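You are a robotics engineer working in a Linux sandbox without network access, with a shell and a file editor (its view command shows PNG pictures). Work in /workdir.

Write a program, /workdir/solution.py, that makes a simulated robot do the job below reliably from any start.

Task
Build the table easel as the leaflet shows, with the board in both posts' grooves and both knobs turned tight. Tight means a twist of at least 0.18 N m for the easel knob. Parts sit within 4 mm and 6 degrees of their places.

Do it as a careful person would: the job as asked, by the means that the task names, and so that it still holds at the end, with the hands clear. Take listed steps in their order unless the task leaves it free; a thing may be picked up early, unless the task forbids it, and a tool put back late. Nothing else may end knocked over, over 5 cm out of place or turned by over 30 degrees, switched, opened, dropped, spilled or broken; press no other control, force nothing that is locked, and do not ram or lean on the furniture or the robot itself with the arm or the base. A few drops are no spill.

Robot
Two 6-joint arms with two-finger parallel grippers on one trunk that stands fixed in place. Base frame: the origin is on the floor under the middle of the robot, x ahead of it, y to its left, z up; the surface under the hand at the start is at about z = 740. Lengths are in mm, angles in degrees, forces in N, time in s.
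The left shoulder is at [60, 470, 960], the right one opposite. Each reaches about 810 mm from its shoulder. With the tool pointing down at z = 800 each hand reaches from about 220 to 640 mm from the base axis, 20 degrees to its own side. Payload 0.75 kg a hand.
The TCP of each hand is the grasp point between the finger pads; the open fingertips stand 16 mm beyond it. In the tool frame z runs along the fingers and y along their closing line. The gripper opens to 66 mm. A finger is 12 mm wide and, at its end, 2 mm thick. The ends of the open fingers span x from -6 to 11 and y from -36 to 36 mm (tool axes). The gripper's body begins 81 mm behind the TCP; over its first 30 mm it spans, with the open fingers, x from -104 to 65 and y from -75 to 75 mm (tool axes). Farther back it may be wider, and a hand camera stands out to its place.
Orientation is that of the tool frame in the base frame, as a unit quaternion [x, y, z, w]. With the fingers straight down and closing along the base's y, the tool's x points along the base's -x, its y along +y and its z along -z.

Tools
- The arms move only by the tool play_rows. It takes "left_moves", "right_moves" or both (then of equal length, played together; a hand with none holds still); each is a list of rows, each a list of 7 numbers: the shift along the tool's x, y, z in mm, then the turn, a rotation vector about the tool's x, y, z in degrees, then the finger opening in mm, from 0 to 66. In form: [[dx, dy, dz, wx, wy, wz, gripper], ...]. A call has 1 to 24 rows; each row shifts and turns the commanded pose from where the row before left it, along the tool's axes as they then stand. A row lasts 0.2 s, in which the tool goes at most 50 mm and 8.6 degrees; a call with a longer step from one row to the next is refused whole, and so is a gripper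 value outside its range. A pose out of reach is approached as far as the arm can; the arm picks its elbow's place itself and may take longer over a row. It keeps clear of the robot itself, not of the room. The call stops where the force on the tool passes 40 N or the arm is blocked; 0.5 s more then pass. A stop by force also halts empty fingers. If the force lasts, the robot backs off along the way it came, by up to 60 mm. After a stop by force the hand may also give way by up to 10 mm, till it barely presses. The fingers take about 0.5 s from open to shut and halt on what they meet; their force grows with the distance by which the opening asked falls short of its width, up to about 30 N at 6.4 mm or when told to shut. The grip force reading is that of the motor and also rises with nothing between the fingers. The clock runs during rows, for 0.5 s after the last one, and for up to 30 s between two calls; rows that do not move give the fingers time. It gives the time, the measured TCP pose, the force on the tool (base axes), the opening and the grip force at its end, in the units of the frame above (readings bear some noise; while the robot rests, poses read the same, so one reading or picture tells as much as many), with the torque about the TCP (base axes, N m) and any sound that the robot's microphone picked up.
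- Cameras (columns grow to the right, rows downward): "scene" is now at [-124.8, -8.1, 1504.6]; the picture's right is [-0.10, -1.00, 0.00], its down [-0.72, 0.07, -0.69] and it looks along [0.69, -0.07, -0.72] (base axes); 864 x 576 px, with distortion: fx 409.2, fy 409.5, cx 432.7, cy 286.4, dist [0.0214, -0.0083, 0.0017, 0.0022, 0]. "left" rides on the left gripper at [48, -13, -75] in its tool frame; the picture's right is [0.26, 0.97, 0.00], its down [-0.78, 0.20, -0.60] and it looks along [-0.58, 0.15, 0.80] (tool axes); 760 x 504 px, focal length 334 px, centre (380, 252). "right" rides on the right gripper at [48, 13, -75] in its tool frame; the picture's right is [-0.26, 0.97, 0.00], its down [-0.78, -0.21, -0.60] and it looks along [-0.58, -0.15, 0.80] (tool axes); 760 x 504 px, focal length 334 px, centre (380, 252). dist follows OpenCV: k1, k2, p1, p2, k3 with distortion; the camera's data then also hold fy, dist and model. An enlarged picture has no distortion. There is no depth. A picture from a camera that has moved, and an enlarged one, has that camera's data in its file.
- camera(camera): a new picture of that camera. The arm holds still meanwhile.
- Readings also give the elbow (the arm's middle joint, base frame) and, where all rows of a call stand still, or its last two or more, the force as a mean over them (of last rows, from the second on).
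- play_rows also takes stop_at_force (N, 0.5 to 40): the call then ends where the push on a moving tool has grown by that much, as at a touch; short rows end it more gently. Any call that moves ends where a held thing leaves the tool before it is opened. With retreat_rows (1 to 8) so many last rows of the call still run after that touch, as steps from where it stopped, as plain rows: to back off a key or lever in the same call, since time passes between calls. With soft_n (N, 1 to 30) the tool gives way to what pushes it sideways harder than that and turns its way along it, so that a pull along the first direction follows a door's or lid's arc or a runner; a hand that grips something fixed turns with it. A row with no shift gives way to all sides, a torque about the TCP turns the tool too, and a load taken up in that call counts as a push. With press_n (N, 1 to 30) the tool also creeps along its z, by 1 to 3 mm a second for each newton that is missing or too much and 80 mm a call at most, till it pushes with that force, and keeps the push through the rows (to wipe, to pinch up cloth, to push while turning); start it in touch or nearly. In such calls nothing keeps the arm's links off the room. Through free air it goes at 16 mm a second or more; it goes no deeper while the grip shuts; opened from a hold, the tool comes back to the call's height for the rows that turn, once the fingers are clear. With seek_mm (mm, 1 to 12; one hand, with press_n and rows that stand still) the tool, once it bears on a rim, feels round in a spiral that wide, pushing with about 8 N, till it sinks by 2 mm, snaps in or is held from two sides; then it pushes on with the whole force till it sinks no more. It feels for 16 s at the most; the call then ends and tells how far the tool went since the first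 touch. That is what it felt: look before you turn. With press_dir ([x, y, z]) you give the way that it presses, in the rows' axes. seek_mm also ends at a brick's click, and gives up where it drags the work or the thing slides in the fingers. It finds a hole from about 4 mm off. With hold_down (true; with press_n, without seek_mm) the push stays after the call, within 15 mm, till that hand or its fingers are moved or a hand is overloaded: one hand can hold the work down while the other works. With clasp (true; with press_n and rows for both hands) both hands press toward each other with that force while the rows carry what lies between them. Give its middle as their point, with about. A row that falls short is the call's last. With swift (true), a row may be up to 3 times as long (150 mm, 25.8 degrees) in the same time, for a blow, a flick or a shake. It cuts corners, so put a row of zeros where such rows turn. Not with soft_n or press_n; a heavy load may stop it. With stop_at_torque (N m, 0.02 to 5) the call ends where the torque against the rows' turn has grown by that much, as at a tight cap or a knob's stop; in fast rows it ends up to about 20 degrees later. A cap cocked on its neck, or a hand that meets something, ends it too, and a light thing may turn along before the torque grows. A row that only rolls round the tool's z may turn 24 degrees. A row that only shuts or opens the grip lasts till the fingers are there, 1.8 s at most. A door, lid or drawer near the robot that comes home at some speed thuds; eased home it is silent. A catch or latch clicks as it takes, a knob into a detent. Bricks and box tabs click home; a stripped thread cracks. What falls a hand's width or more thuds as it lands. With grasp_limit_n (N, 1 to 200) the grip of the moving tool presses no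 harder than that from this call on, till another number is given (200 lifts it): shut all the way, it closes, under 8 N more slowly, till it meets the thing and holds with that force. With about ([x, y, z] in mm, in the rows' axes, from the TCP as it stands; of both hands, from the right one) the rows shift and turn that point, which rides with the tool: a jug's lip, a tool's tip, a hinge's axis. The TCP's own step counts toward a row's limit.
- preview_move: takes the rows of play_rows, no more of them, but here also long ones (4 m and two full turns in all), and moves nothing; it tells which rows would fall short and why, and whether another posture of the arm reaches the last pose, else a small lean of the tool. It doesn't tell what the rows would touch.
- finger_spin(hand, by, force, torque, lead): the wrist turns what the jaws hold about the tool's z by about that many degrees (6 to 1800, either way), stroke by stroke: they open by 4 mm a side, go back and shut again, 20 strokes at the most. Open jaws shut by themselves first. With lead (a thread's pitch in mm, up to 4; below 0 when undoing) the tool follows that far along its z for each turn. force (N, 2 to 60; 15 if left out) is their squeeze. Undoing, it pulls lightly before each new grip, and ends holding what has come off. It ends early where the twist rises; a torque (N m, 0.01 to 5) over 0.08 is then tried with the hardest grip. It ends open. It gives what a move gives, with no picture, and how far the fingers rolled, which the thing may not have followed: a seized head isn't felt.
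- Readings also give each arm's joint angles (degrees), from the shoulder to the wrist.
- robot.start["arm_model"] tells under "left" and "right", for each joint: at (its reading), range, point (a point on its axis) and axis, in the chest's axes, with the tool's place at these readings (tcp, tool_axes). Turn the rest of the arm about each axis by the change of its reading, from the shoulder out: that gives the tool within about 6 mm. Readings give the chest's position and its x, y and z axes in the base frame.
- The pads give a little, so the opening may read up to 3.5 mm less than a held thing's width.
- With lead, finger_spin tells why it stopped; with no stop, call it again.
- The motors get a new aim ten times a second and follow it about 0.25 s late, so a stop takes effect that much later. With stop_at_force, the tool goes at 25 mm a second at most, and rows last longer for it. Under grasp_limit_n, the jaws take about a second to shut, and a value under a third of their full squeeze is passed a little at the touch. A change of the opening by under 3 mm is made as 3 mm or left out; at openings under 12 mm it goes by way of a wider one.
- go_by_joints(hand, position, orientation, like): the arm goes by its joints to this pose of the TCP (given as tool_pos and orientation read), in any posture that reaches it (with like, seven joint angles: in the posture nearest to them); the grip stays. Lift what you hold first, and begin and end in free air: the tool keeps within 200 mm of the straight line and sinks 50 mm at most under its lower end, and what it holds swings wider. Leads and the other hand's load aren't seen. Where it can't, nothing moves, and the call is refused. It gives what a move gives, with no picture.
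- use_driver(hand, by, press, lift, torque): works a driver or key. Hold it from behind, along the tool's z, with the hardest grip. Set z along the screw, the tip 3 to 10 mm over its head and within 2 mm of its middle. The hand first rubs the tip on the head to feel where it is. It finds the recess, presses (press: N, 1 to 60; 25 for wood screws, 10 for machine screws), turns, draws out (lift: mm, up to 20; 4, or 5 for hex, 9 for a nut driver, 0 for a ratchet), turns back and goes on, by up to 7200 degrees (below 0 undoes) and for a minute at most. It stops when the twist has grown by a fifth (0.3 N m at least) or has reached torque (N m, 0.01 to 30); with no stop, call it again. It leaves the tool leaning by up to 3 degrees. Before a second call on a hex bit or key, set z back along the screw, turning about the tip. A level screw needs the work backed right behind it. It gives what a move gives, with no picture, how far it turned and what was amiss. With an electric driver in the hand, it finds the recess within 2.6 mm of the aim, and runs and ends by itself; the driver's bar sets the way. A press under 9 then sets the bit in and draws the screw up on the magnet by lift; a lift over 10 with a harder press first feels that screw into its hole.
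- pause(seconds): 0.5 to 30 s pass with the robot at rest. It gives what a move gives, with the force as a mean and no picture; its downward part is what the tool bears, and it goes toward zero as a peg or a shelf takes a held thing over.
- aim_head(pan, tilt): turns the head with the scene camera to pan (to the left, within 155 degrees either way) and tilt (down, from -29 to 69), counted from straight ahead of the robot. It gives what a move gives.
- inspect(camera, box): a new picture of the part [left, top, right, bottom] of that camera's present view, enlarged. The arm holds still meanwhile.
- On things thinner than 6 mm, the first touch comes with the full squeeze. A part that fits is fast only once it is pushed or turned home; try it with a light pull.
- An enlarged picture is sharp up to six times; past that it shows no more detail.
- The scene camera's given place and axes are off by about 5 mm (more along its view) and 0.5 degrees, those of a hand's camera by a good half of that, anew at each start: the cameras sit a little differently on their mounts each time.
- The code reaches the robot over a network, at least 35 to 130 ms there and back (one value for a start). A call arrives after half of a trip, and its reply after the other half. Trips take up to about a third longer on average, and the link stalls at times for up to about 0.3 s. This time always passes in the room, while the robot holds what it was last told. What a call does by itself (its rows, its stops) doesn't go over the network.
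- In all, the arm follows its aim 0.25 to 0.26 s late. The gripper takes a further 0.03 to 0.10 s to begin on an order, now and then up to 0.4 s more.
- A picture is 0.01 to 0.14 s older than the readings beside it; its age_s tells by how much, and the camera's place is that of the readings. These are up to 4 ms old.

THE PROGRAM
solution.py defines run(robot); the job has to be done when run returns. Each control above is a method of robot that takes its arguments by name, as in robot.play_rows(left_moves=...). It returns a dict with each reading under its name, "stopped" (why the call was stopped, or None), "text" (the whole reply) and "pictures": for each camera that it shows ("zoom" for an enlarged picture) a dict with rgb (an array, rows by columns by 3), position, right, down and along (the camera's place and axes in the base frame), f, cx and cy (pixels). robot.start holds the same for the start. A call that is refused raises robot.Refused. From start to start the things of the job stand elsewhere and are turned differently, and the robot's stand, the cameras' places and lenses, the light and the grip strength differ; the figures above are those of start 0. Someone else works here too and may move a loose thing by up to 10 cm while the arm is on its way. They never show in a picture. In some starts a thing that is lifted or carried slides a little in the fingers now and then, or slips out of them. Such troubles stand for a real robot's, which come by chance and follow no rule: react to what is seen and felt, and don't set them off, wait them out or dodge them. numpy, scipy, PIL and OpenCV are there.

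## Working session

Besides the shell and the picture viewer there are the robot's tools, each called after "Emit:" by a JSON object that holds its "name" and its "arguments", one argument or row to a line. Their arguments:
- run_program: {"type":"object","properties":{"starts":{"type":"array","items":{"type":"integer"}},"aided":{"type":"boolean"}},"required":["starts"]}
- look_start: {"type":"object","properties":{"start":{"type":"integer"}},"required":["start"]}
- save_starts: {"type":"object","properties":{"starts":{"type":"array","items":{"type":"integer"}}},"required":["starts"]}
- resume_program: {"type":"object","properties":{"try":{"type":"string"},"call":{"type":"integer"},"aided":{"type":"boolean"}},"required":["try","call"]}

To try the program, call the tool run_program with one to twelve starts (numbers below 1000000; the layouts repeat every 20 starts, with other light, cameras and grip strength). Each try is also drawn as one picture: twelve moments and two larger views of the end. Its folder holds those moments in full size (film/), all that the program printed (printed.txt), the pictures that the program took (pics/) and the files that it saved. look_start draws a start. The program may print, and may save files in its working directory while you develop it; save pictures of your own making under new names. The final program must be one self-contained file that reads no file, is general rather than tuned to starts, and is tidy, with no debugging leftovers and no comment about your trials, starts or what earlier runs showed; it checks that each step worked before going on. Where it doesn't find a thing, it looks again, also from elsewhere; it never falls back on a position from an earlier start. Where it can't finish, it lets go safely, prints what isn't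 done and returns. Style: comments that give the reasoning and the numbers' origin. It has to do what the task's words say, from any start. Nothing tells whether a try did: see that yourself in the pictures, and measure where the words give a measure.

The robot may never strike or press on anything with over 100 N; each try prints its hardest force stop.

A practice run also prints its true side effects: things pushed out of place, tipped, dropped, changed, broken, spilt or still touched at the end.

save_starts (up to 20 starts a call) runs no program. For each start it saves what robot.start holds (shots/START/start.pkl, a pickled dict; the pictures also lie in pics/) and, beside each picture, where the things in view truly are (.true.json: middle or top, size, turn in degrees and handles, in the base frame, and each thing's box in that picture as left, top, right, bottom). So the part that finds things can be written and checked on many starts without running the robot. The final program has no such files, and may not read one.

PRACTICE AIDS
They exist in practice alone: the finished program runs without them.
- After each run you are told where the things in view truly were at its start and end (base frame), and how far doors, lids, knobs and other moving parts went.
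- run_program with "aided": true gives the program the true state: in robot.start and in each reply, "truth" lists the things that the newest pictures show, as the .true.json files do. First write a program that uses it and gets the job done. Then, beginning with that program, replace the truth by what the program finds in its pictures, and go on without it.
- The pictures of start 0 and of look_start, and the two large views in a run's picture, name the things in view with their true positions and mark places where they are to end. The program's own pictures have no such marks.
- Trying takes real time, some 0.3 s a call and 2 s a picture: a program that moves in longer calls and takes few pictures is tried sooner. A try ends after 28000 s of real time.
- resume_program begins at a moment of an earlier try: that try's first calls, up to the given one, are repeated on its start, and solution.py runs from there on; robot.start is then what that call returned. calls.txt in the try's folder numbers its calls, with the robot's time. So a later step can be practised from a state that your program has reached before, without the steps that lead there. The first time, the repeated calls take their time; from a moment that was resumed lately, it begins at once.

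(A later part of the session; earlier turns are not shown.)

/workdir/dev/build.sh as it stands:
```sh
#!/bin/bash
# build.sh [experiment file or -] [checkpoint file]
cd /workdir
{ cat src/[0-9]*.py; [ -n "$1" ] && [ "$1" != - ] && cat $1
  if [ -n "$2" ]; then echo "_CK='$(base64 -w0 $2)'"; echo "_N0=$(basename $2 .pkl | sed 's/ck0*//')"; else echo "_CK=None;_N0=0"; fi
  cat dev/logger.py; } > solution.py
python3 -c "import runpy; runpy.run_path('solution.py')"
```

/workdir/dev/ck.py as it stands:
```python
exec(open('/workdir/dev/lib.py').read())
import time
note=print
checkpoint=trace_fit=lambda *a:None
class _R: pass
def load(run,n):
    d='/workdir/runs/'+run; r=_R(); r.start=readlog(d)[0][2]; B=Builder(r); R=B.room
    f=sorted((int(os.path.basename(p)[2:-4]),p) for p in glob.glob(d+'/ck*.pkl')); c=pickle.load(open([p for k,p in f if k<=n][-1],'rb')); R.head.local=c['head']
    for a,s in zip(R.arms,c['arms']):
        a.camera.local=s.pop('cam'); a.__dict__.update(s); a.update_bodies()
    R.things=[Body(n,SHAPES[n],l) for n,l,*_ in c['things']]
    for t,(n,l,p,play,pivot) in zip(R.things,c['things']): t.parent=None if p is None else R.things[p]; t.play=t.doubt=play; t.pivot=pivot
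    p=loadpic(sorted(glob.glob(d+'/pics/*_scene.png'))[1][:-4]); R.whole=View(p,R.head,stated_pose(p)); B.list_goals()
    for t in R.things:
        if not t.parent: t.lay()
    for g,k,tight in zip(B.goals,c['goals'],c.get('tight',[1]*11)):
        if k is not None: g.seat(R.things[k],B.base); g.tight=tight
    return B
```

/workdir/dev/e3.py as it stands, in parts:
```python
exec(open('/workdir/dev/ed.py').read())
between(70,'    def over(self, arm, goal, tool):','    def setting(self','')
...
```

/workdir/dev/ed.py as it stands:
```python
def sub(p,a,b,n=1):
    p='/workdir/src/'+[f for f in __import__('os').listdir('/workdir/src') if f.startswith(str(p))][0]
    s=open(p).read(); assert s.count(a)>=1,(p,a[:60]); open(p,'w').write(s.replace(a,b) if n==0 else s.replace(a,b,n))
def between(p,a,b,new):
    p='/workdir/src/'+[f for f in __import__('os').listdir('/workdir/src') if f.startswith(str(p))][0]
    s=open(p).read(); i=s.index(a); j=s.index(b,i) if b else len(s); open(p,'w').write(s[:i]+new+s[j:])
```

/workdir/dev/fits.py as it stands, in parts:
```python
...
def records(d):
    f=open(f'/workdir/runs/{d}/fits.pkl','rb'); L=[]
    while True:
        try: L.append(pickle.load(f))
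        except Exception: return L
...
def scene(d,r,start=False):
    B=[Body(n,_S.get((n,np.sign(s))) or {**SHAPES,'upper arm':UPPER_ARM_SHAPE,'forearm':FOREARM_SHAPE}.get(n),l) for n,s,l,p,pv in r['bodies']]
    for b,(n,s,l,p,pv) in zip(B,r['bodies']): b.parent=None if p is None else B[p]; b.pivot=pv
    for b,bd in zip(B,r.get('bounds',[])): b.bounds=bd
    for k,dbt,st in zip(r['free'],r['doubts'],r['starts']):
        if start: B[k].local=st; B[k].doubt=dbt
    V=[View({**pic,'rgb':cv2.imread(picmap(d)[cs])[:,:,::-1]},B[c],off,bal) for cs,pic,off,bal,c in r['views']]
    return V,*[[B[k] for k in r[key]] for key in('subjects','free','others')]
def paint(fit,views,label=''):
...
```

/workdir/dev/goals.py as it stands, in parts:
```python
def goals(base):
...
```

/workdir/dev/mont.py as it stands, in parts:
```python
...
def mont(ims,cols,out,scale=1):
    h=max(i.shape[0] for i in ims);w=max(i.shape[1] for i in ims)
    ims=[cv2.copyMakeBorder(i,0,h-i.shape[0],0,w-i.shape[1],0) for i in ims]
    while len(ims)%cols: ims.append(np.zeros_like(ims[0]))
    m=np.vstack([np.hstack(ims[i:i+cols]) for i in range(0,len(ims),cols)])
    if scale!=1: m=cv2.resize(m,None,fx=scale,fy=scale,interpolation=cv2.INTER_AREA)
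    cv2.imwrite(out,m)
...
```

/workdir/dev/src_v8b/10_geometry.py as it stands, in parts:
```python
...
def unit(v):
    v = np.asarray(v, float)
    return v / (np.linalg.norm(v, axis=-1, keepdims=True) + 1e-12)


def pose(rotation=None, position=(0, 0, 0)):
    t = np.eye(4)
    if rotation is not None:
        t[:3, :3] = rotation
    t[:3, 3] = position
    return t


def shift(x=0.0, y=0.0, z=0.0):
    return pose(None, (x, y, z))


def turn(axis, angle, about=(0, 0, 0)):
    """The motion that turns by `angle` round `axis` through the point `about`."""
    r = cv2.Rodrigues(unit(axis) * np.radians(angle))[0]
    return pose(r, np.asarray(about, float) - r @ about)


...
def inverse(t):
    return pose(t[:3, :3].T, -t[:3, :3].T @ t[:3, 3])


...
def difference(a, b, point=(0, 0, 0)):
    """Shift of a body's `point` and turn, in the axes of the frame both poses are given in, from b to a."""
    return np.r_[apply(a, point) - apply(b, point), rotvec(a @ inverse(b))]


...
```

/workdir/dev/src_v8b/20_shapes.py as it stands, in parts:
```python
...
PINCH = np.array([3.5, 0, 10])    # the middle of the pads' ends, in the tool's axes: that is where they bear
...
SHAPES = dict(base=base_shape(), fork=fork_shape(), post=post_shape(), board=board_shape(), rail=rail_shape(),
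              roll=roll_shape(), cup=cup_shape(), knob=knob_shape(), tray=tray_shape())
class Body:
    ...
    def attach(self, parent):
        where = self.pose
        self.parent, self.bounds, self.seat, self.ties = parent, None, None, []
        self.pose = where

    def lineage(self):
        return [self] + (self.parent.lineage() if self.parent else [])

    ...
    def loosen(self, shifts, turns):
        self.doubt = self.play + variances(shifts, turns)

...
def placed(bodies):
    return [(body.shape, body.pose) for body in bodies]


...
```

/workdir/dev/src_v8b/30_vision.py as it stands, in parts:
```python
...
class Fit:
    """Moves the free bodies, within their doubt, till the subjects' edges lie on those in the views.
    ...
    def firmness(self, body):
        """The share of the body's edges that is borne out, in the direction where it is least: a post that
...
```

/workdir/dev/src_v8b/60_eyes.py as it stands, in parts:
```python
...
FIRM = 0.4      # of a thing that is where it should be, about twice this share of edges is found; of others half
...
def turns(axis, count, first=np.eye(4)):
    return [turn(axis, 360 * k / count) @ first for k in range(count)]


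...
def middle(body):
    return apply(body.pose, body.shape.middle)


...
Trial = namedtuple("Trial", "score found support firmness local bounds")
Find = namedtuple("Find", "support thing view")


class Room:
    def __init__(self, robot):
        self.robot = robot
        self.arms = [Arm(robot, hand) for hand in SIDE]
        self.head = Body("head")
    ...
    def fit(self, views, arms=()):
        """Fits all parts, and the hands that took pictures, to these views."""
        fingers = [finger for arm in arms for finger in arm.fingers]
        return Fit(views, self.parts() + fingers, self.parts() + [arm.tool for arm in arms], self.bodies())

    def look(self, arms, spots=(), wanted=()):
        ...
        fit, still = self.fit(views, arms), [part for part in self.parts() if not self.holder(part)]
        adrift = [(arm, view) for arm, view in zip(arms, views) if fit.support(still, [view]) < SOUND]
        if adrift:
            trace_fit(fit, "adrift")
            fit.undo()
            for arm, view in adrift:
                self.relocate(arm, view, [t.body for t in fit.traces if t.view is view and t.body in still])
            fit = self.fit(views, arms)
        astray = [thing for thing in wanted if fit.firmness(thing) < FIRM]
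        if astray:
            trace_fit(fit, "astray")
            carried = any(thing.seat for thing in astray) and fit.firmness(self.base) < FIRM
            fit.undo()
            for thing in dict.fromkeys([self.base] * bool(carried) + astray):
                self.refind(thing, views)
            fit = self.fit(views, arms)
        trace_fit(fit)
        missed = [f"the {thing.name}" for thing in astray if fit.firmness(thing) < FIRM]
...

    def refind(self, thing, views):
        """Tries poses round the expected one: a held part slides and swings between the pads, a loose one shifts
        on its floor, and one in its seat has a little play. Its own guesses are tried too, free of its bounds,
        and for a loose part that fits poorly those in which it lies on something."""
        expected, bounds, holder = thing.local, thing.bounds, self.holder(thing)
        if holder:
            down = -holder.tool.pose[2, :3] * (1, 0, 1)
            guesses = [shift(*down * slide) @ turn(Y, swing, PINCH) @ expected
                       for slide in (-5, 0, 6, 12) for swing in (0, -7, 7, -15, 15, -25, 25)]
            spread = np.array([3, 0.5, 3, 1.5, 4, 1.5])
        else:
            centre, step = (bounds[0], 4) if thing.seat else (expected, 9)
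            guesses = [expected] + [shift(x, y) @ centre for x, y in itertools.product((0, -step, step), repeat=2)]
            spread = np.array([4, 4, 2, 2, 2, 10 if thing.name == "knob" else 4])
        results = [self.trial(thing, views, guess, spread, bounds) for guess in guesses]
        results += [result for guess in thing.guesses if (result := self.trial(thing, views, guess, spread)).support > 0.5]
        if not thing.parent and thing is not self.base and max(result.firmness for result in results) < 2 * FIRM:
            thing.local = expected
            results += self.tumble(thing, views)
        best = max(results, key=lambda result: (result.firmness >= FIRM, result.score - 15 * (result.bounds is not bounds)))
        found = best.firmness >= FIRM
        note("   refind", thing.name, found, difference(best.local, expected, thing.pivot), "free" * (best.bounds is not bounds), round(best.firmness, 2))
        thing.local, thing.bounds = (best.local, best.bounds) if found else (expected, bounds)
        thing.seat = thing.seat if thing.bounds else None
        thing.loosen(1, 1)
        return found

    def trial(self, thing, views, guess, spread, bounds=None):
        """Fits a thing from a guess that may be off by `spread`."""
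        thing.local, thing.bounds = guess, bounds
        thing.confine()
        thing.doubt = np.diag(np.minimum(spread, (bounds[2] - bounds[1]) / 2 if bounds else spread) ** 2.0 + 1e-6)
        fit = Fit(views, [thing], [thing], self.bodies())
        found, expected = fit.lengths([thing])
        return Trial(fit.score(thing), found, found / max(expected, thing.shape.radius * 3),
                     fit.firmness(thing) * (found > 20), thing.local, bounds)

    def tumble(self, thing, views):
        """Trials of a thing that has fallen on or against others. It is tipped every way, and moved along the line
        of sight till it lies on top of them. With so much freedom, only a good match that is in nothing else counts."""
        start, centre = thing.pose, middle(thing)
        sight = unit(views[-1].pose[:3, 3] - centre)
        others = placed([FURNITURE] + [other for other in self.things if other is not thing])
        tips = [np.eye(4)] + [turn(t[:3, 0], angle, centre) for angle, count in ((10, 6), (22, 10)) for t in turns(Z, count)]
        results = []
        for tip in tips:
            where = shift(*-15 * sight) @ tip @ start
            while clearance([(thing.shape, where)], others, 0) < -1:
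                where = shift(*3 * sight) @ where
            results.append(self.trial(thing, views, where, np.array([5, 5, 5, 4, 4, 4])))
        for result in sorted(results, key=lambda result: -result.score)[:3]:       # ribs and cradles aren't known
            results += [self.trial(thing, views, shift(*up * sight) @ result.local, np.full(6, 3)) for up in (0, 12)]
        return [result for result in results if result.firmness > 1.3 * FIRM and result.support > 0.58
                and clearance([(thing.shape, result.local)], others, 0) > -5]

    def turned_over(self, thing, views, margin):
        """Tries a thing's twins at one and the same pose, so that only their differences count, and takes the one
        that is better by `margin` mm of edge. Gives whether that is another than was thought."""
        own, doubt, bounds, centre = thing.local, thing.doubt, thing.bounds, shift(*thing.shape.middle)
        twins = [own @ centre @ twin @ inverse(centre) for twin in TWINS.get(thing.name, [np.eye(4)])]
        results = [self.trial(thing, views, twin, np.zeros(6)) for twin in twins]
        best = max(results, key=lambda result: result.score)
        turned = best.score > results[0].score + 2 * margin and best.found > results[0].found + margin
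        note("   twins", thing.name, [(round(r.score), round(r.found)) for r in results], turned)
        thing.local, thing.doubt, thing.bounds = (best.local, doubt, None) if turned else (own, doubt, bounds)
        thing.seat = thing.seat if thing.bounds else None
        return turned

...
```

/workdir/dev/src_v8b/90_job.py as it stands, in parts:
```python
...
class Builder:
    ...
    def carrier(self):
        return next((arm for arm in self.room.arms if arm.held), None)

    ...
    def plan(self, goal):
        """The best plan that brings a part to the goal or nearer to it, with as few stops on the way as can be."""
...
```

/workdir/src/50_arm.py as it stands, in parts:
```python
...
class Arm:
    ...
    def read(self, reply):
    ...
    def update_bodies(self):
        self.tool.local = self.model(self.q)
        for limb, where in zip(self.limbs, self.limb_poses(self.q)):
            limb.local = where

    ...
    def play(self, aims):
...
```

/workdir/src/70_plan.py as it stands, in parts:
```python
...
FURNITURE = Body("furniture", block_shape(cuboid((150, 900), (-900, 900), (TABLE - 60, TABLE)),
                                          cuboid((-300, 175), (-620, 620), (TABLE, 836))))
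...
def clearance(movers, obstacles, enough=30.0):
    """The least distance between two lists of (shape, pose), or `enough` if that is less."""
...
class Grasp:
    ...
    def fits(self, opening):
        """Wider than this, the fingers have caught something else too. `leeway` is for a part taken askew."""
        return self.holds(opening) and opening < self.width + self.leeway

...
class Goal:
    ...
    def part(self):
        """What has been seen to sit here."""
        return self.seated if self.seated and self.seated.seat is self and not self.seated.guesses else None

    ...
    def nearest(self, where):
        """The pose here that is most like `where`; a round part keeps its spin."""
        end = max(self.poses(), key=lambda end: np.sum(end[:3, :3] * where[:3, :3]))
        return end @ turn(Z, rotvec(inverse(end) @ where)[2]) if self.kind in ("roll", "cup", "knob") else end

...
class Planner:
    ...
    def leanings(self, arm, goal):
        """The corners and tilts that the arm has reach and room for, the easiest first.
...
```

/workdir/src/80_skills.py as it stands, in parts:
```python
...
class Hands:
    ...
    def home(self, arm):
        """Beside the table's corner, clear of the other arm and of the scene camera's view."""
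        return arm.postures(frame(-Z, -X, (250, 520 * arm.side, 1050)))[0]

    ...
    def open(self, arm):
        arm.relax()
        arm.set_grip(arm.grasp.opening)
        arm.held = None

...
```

View /workdir/dev/a.png

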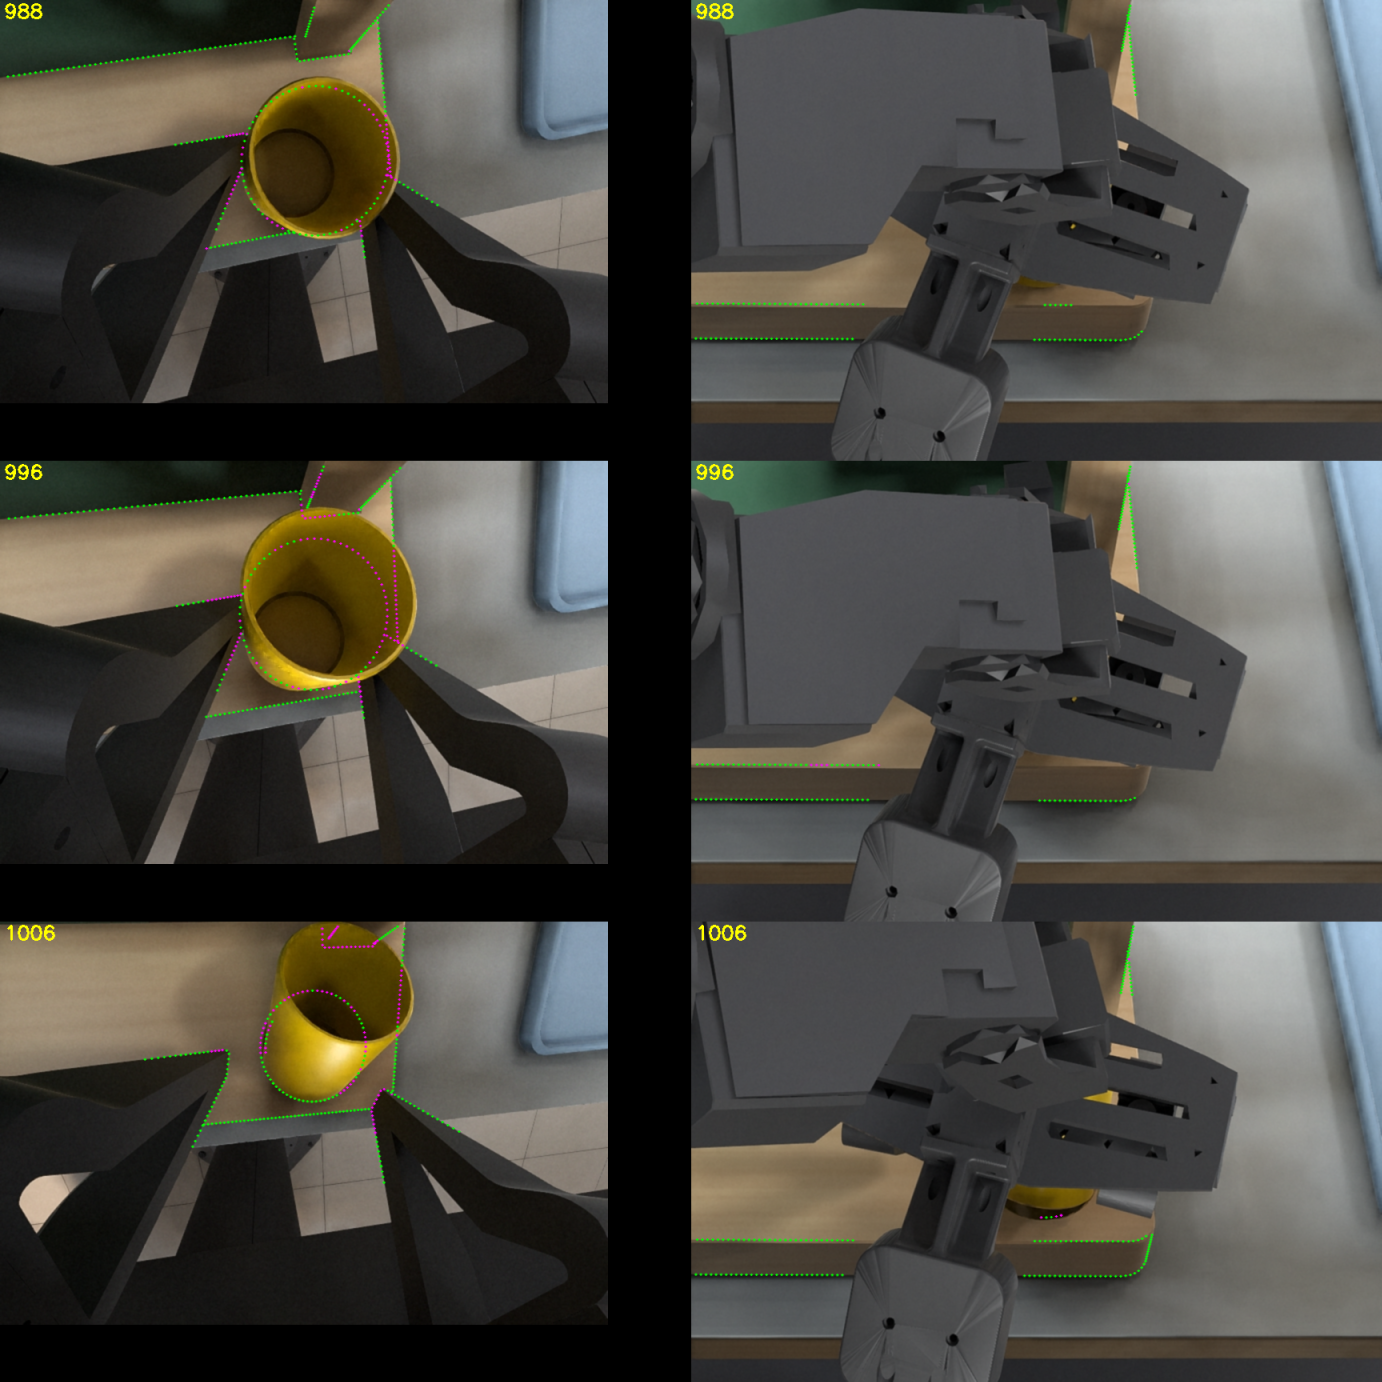

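```bash
cd /workdir; cat > /tmp/e2.py <<'E'
exec(open('/workdir/dev/ed.py').read())
sub(60,'''        astray = [thing for thing in wanted if fit.firmness(thing) < FIRM]
''','''        # A part that is free to swing or tip may match fairly well with one end alone, so more is asked of it.
        fixed = [self.base] + [part for part in still if part.seat and not part.guesses]
        astray = [thing for thing in wanted if fit.firmness(thing) < (FIRM if thing in fixed else 1.5 * FIRM)]
''')
between(60,"    def refind(","    def trial(",'''    def refind(self, thing, views):
        """Tries poses round the expected one: a held part slides and swings between the pads, a loose one shifts
        on its floor, and one in its seat has a little play. Its own guesses are tried too, free of its bounds.
        If none fits well, it may have swung far, or lie on something."""
        expected, bounds, holder = thing.local, thing.bounds, self.holder(thing)
        if holder:
            down = -holder.tool.pose[2, :3] * (1, 0, 1)
            guesses = [shift(*down * slide) @ turn(Y, swing, PINCH) @ expected
                       for slide in (-5, 0, 6, 12) for swing in (0, -7, 7, -15, 15, -25, 25)]
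            spread = np.array([3, 0.5, 3, 1.5, 4, 1.5])
        else:
            centre, step = (bounds[0], 4) if thing.seat else (expected, 9)
            guesses = [expected] + [shift(x, y) @ centre for x, y in itertools.product((0, -step, step), repeat=2)]
            spread = np.array([4, 4, 2, 2, 2, 10 if thing.name == "knob" else 4])
        results = [self.trial(thing, views, guess, spread, bounds) for guess in guesses]
        results += [result for guess in thing.guesses if (result := self.trial(thing, views, guess, spread)).support > 0.5]
        if max(result.firmness for result in results) < 2 * FIRM:
            thing.local = expected
            if holder:
                guesses = [shift(x, 0, z) @ turn(Y, swing, PINCH) @ expected for swing in (0, -17, 17, -35, 35, -50, 50)
                           for x, z in ((0, 0), (-9, 0), (9, 0), (0, -9), (0, 9))]
                results += filter(convincing, [self.trial(thing, views, guess, spread * (1.3, 1, 1.3, 1, 1.5, 1)) for guess in guesses])
            elif thing is not self.base and (thing.guesses or not thing.seat):
                results += self.tumble(thing, views)
        best = max(results, key=lambda result: (result.firmness >= FIRM, result.score - 15 * (result.bounds is not bounds)))
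        found = best.firmness >= FIRM
        note("   refind", thing.name, found, difference(best.local, expected, thing.pivot), "free" * (best.bounds is not bounds), round(best.firmness, 2))
        thing.local, thing.bounds = (best.local, best.bounds) if found else (expected, bounds)
        thing.seat = thing.seat if thing.bounds else None
        thing.loosen(1, 1)
        return found

''')
between(60,"    def tumble(","    def turned_over(",'''    def tumble(self, thing, views):
        """Trials of a thing that has fallen on or against others. It is tipped every way, and moved along the line
        of sight till it lies on top of them; but one that was set into the base may still be partly in it."""
        room = thing.parent.pose if thing.parent else np.eye(4)
        start, centre = thing.pose, middle(thing)
        sight = unit(views[-1].pose[:3, 3] - centre)
        others = placed(other for other in [FURNITURE, *self.things] if other not in thing.lineage())
        tips = [turn(t[:3, 0], angle, centre) for angle, count in ((0, 1), (10, 6), (22, 10), (36, 12)) for t in turns(Z, count)]
        results = []
        for tip in tips:
            where = shift(*(4 if thing.parent else -15) * sight) @ tip @ start
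            while clearance([(thing.shape, where)], others, 0) < -1:
                where = shift(*3 * sight) @ where
            results.append(self.trial(thing, views, inverse(room) @ where, np.array([5, 5, 5, 4, 4, 4])))
        for result in sorted(results, key=lambda result: -result.score)[:3]:       # ribs and cradles aren't known
            results += [self.trial(thing, views, shift(*up * sight @ room[:3, :3]) @ result.local, np.full(6, 3)) for up in (0, 12)]
        return [result for result in filter(convincing, results) if clearance([(thing.shape, room @ result.local)], others, 0) > -5]

''')
sub(60,'''Find = namedtuple("Find", "support thing view")
''','''Find = namedtuple("Find", "support thing view")


def convincing(trial):
    """Where very many poses are tried, some match fairly by chance, so only a good match counts."""
    return trial.firmness > 1.3 * FIRM and trial.support > 0.58
''')
E
python3 /tmp/e2.py; cat > dev/t94.py <<'E'
"""t94 RUN kind n... : refind on recorded views"""
exec(open('/workdir/dev/fits.py').read().split("if __name__")[0])
import time
note=print; trace_fit=lambda *a:None
d,kind=sys.argv[1:3]; R=records(d); ims=[]
class H: pass
for n in sys.argv[3:]:
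    r=[r for r in R if r['n']<=int(n.rstrip('a')) and (r['tag']=='astray')==('a' in n)][-1]; V,S,F,O=scene(d,r)
    room=Room.__new__(Room); room.things=[b for b in O if b.name in SHAPES]; room.lost=[]; room.bodies=lambda:O
    tool=V[0].carrier.parent
    th=min([b for b in room.things if b.name==kind],key=lambda b:np.linalg.norm(middle(b)-tool.pose[:3,3]))
    h=H(); h.tool=th.parent; held=th.parent and th.parent.name=='tool'
    room.holder=lambda t:h if held and t is th else None
    if not held and th.parent: th.guesses=[th.local]
    t=time.time(); room.refind(th,V); fit=Fit(V,S,[th],O); print(n,middle(th),np.degrees(np.arccos(abs(th.pose[2,2]))).round(1),fit.firmness(th).round(2),round(time.time()-t,1),'s'); ims+=paint(fit,V[:1],n)
mont(ims,3,'/workdir/dev/a.png',0.7)
E
OMP_NUM_THREADS=1 python3 -u dev/t94.py 029_start334 cup 985 988 992 996 1006a 1020a 1023 1031 1036a
```

```text
   refind cup True [-2.05 -0.19 -0.25  0.44 -9.7   0.24]  1.0
985 [275.8  -84.59 794.66] 10.6 0.52 0.9 s
   refind cup True [  1.28   0.28  -5.33   2.87 -13.64   1.65]  1.0
988 [277.75 -85.81 793.97] 14.2 0.98 0.8 s
   refind cup True [  5.96   0.95  -9.81   2.79 -19.4    1.83]  0.98
992 [280.11 -86.32 795.03] 19.1 0.98 0.9 s
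   refind cup True [  8.04   0.4  -12.51   0.51 -19.76   0.38]  1.0
996 [282.34 -87.16 793.7 ] 20.7 1.0 0.9 s
   refind cup True [ -1.86  -5.63  19.07 -32.02   7.17  -1.29] free 1.0
1006a [287.48 -87.85 790.59] 32.8 1.0 1.6 s
   refind cup True [ 4.19 -3.04 -1.37 -0.93  0.37  0.23]  0.51
1020a [278.51 -86.57 760.89] 2.3 0.44 2.1 s
   refind cup True [-2.78 -0.34 -4.26 -1.25  4.01  0.1 ]  0.54
1023 [274.81 -86.5  755.57] 6.0 0.54 2.2 s
   refind cup True [-1.01 -0.28  1.13  0.04 15.75 -0.04]  0.53
1031 [281.94 -88.92 785.41] 16.2 0.5 2.1 s
   refind cup True [-4.23  0.74  4.48 -1.85 -9.95 -0.74]  0.43
1036a [273.05 -84.97 805.78] 7.9 0.51 2.2 s
```

```bash
cd /workdir; OMP_NUM_THREADS=1 python3 -u dev/t94.py 029_start334 cup 975 985 988 992 996 1006a; python3 - <<'E'
import cv2
im=cv2.imread('/workdir/dev/a.png'); print(im.shape)
E
```

```text
   refind cup True [1.08 0.06 0.33 0.46 7.01 0.27]  0.99
975 [278.22 -80.87 797.61] 6.7 0.96 0.9 s
   refind cup True [-2.05 -0.19 -0.25  0.44 -9.7   0.24]  1.0
985 [275.8  -84.59 794.66] 10.6 0.52 0.9 s
   refind cup True [  1.28   0.28  -5.33   2.87 -13.64   1.65]  1.0
988 [277.75 -85.81 793.97] 14.2 0.98 0.9 s
   refind cup True [  5.96   0.95  -9.81   2.79 -19.4    1.83]  0.98
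992 [280.11 -86.32 795.03] 19.1 0.98 0.9 s
   refind cup True [  8.04   0.4  -12.51   0.51 -19.76   0.38]  1.0
996 [282.34 -87.16 793.7 ] 20.7 1.0 0.9 s
   refind cup True [ -1.86  -5.63  19.07 -32.02   7.17  -1.29] free 1.0
1006a [287.48 -87.85 790.59] 32.8 1.0 1.8 s
(706, 1596, 3)
```

View /workdir/dev/a.png

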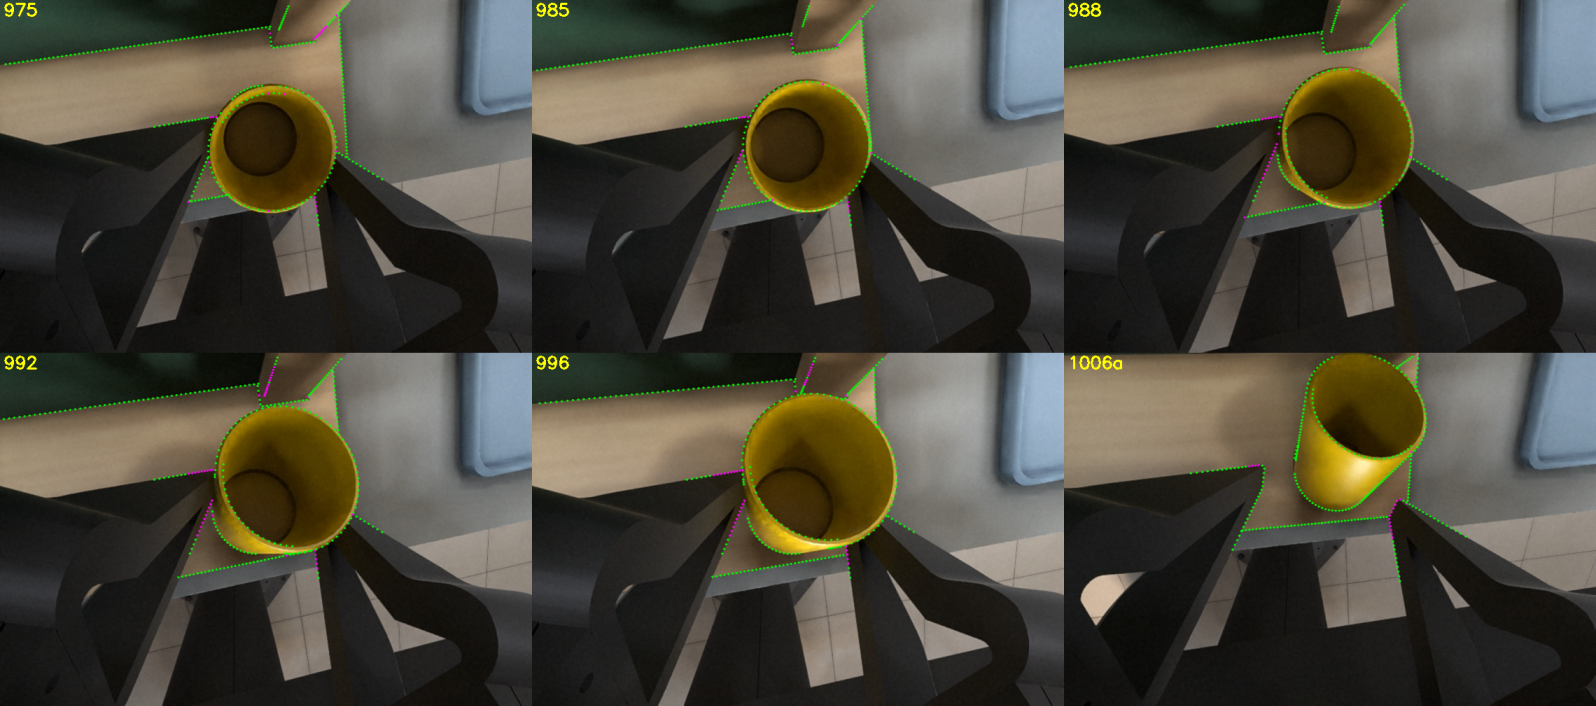

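```bash
cd /workdir; dev/build.sh -; python3 dev/final.py /tmp/final_try.py; cat > dev/t95.py <<'E'
exec(open('/workdir/dev/ck.py').read())
note=lambda *a:None
B=load('029_start334',71); 
for gi in (0,3):
    g=B.goals[gi]; p=B.plan(g); a=p.arm; a.grasp=p.grasp; a.q=p.arrival; a.opening=p.grasp.width; a.update_bodies(); a.held=p.part; was=p.part.local; p.part.attach(a.tool); p.part.local=inverse(p.grasp.local)
    print(g.title,a.hand,[(g.nearest(p.part.pose)[:2,:3]@s,t) for s,t in B.planner.leanings(a,p.goal)])
    a.held=None; p.part.parent=None; p.part.local=was; a.q=B.hands.home(a); a.update_bodies()
E
OMP_NUM_THREADS=1 python3 -u dev/t95.py
```

```text
unused set() set()
undefined {'pace'}
lines 2861 longest 136
right fork left [(array([1., 1.]), 20), (array([-1., -1.]), 20), (array([-1.,  1.]), 20), (array([ 1., -1.]), 20)]
left post right [(array([-1.,  1.]), 20), (array([ 1., -1.]), 14), (array([1., 1.]), 20), (array([-1., -1.]), 14)]
```

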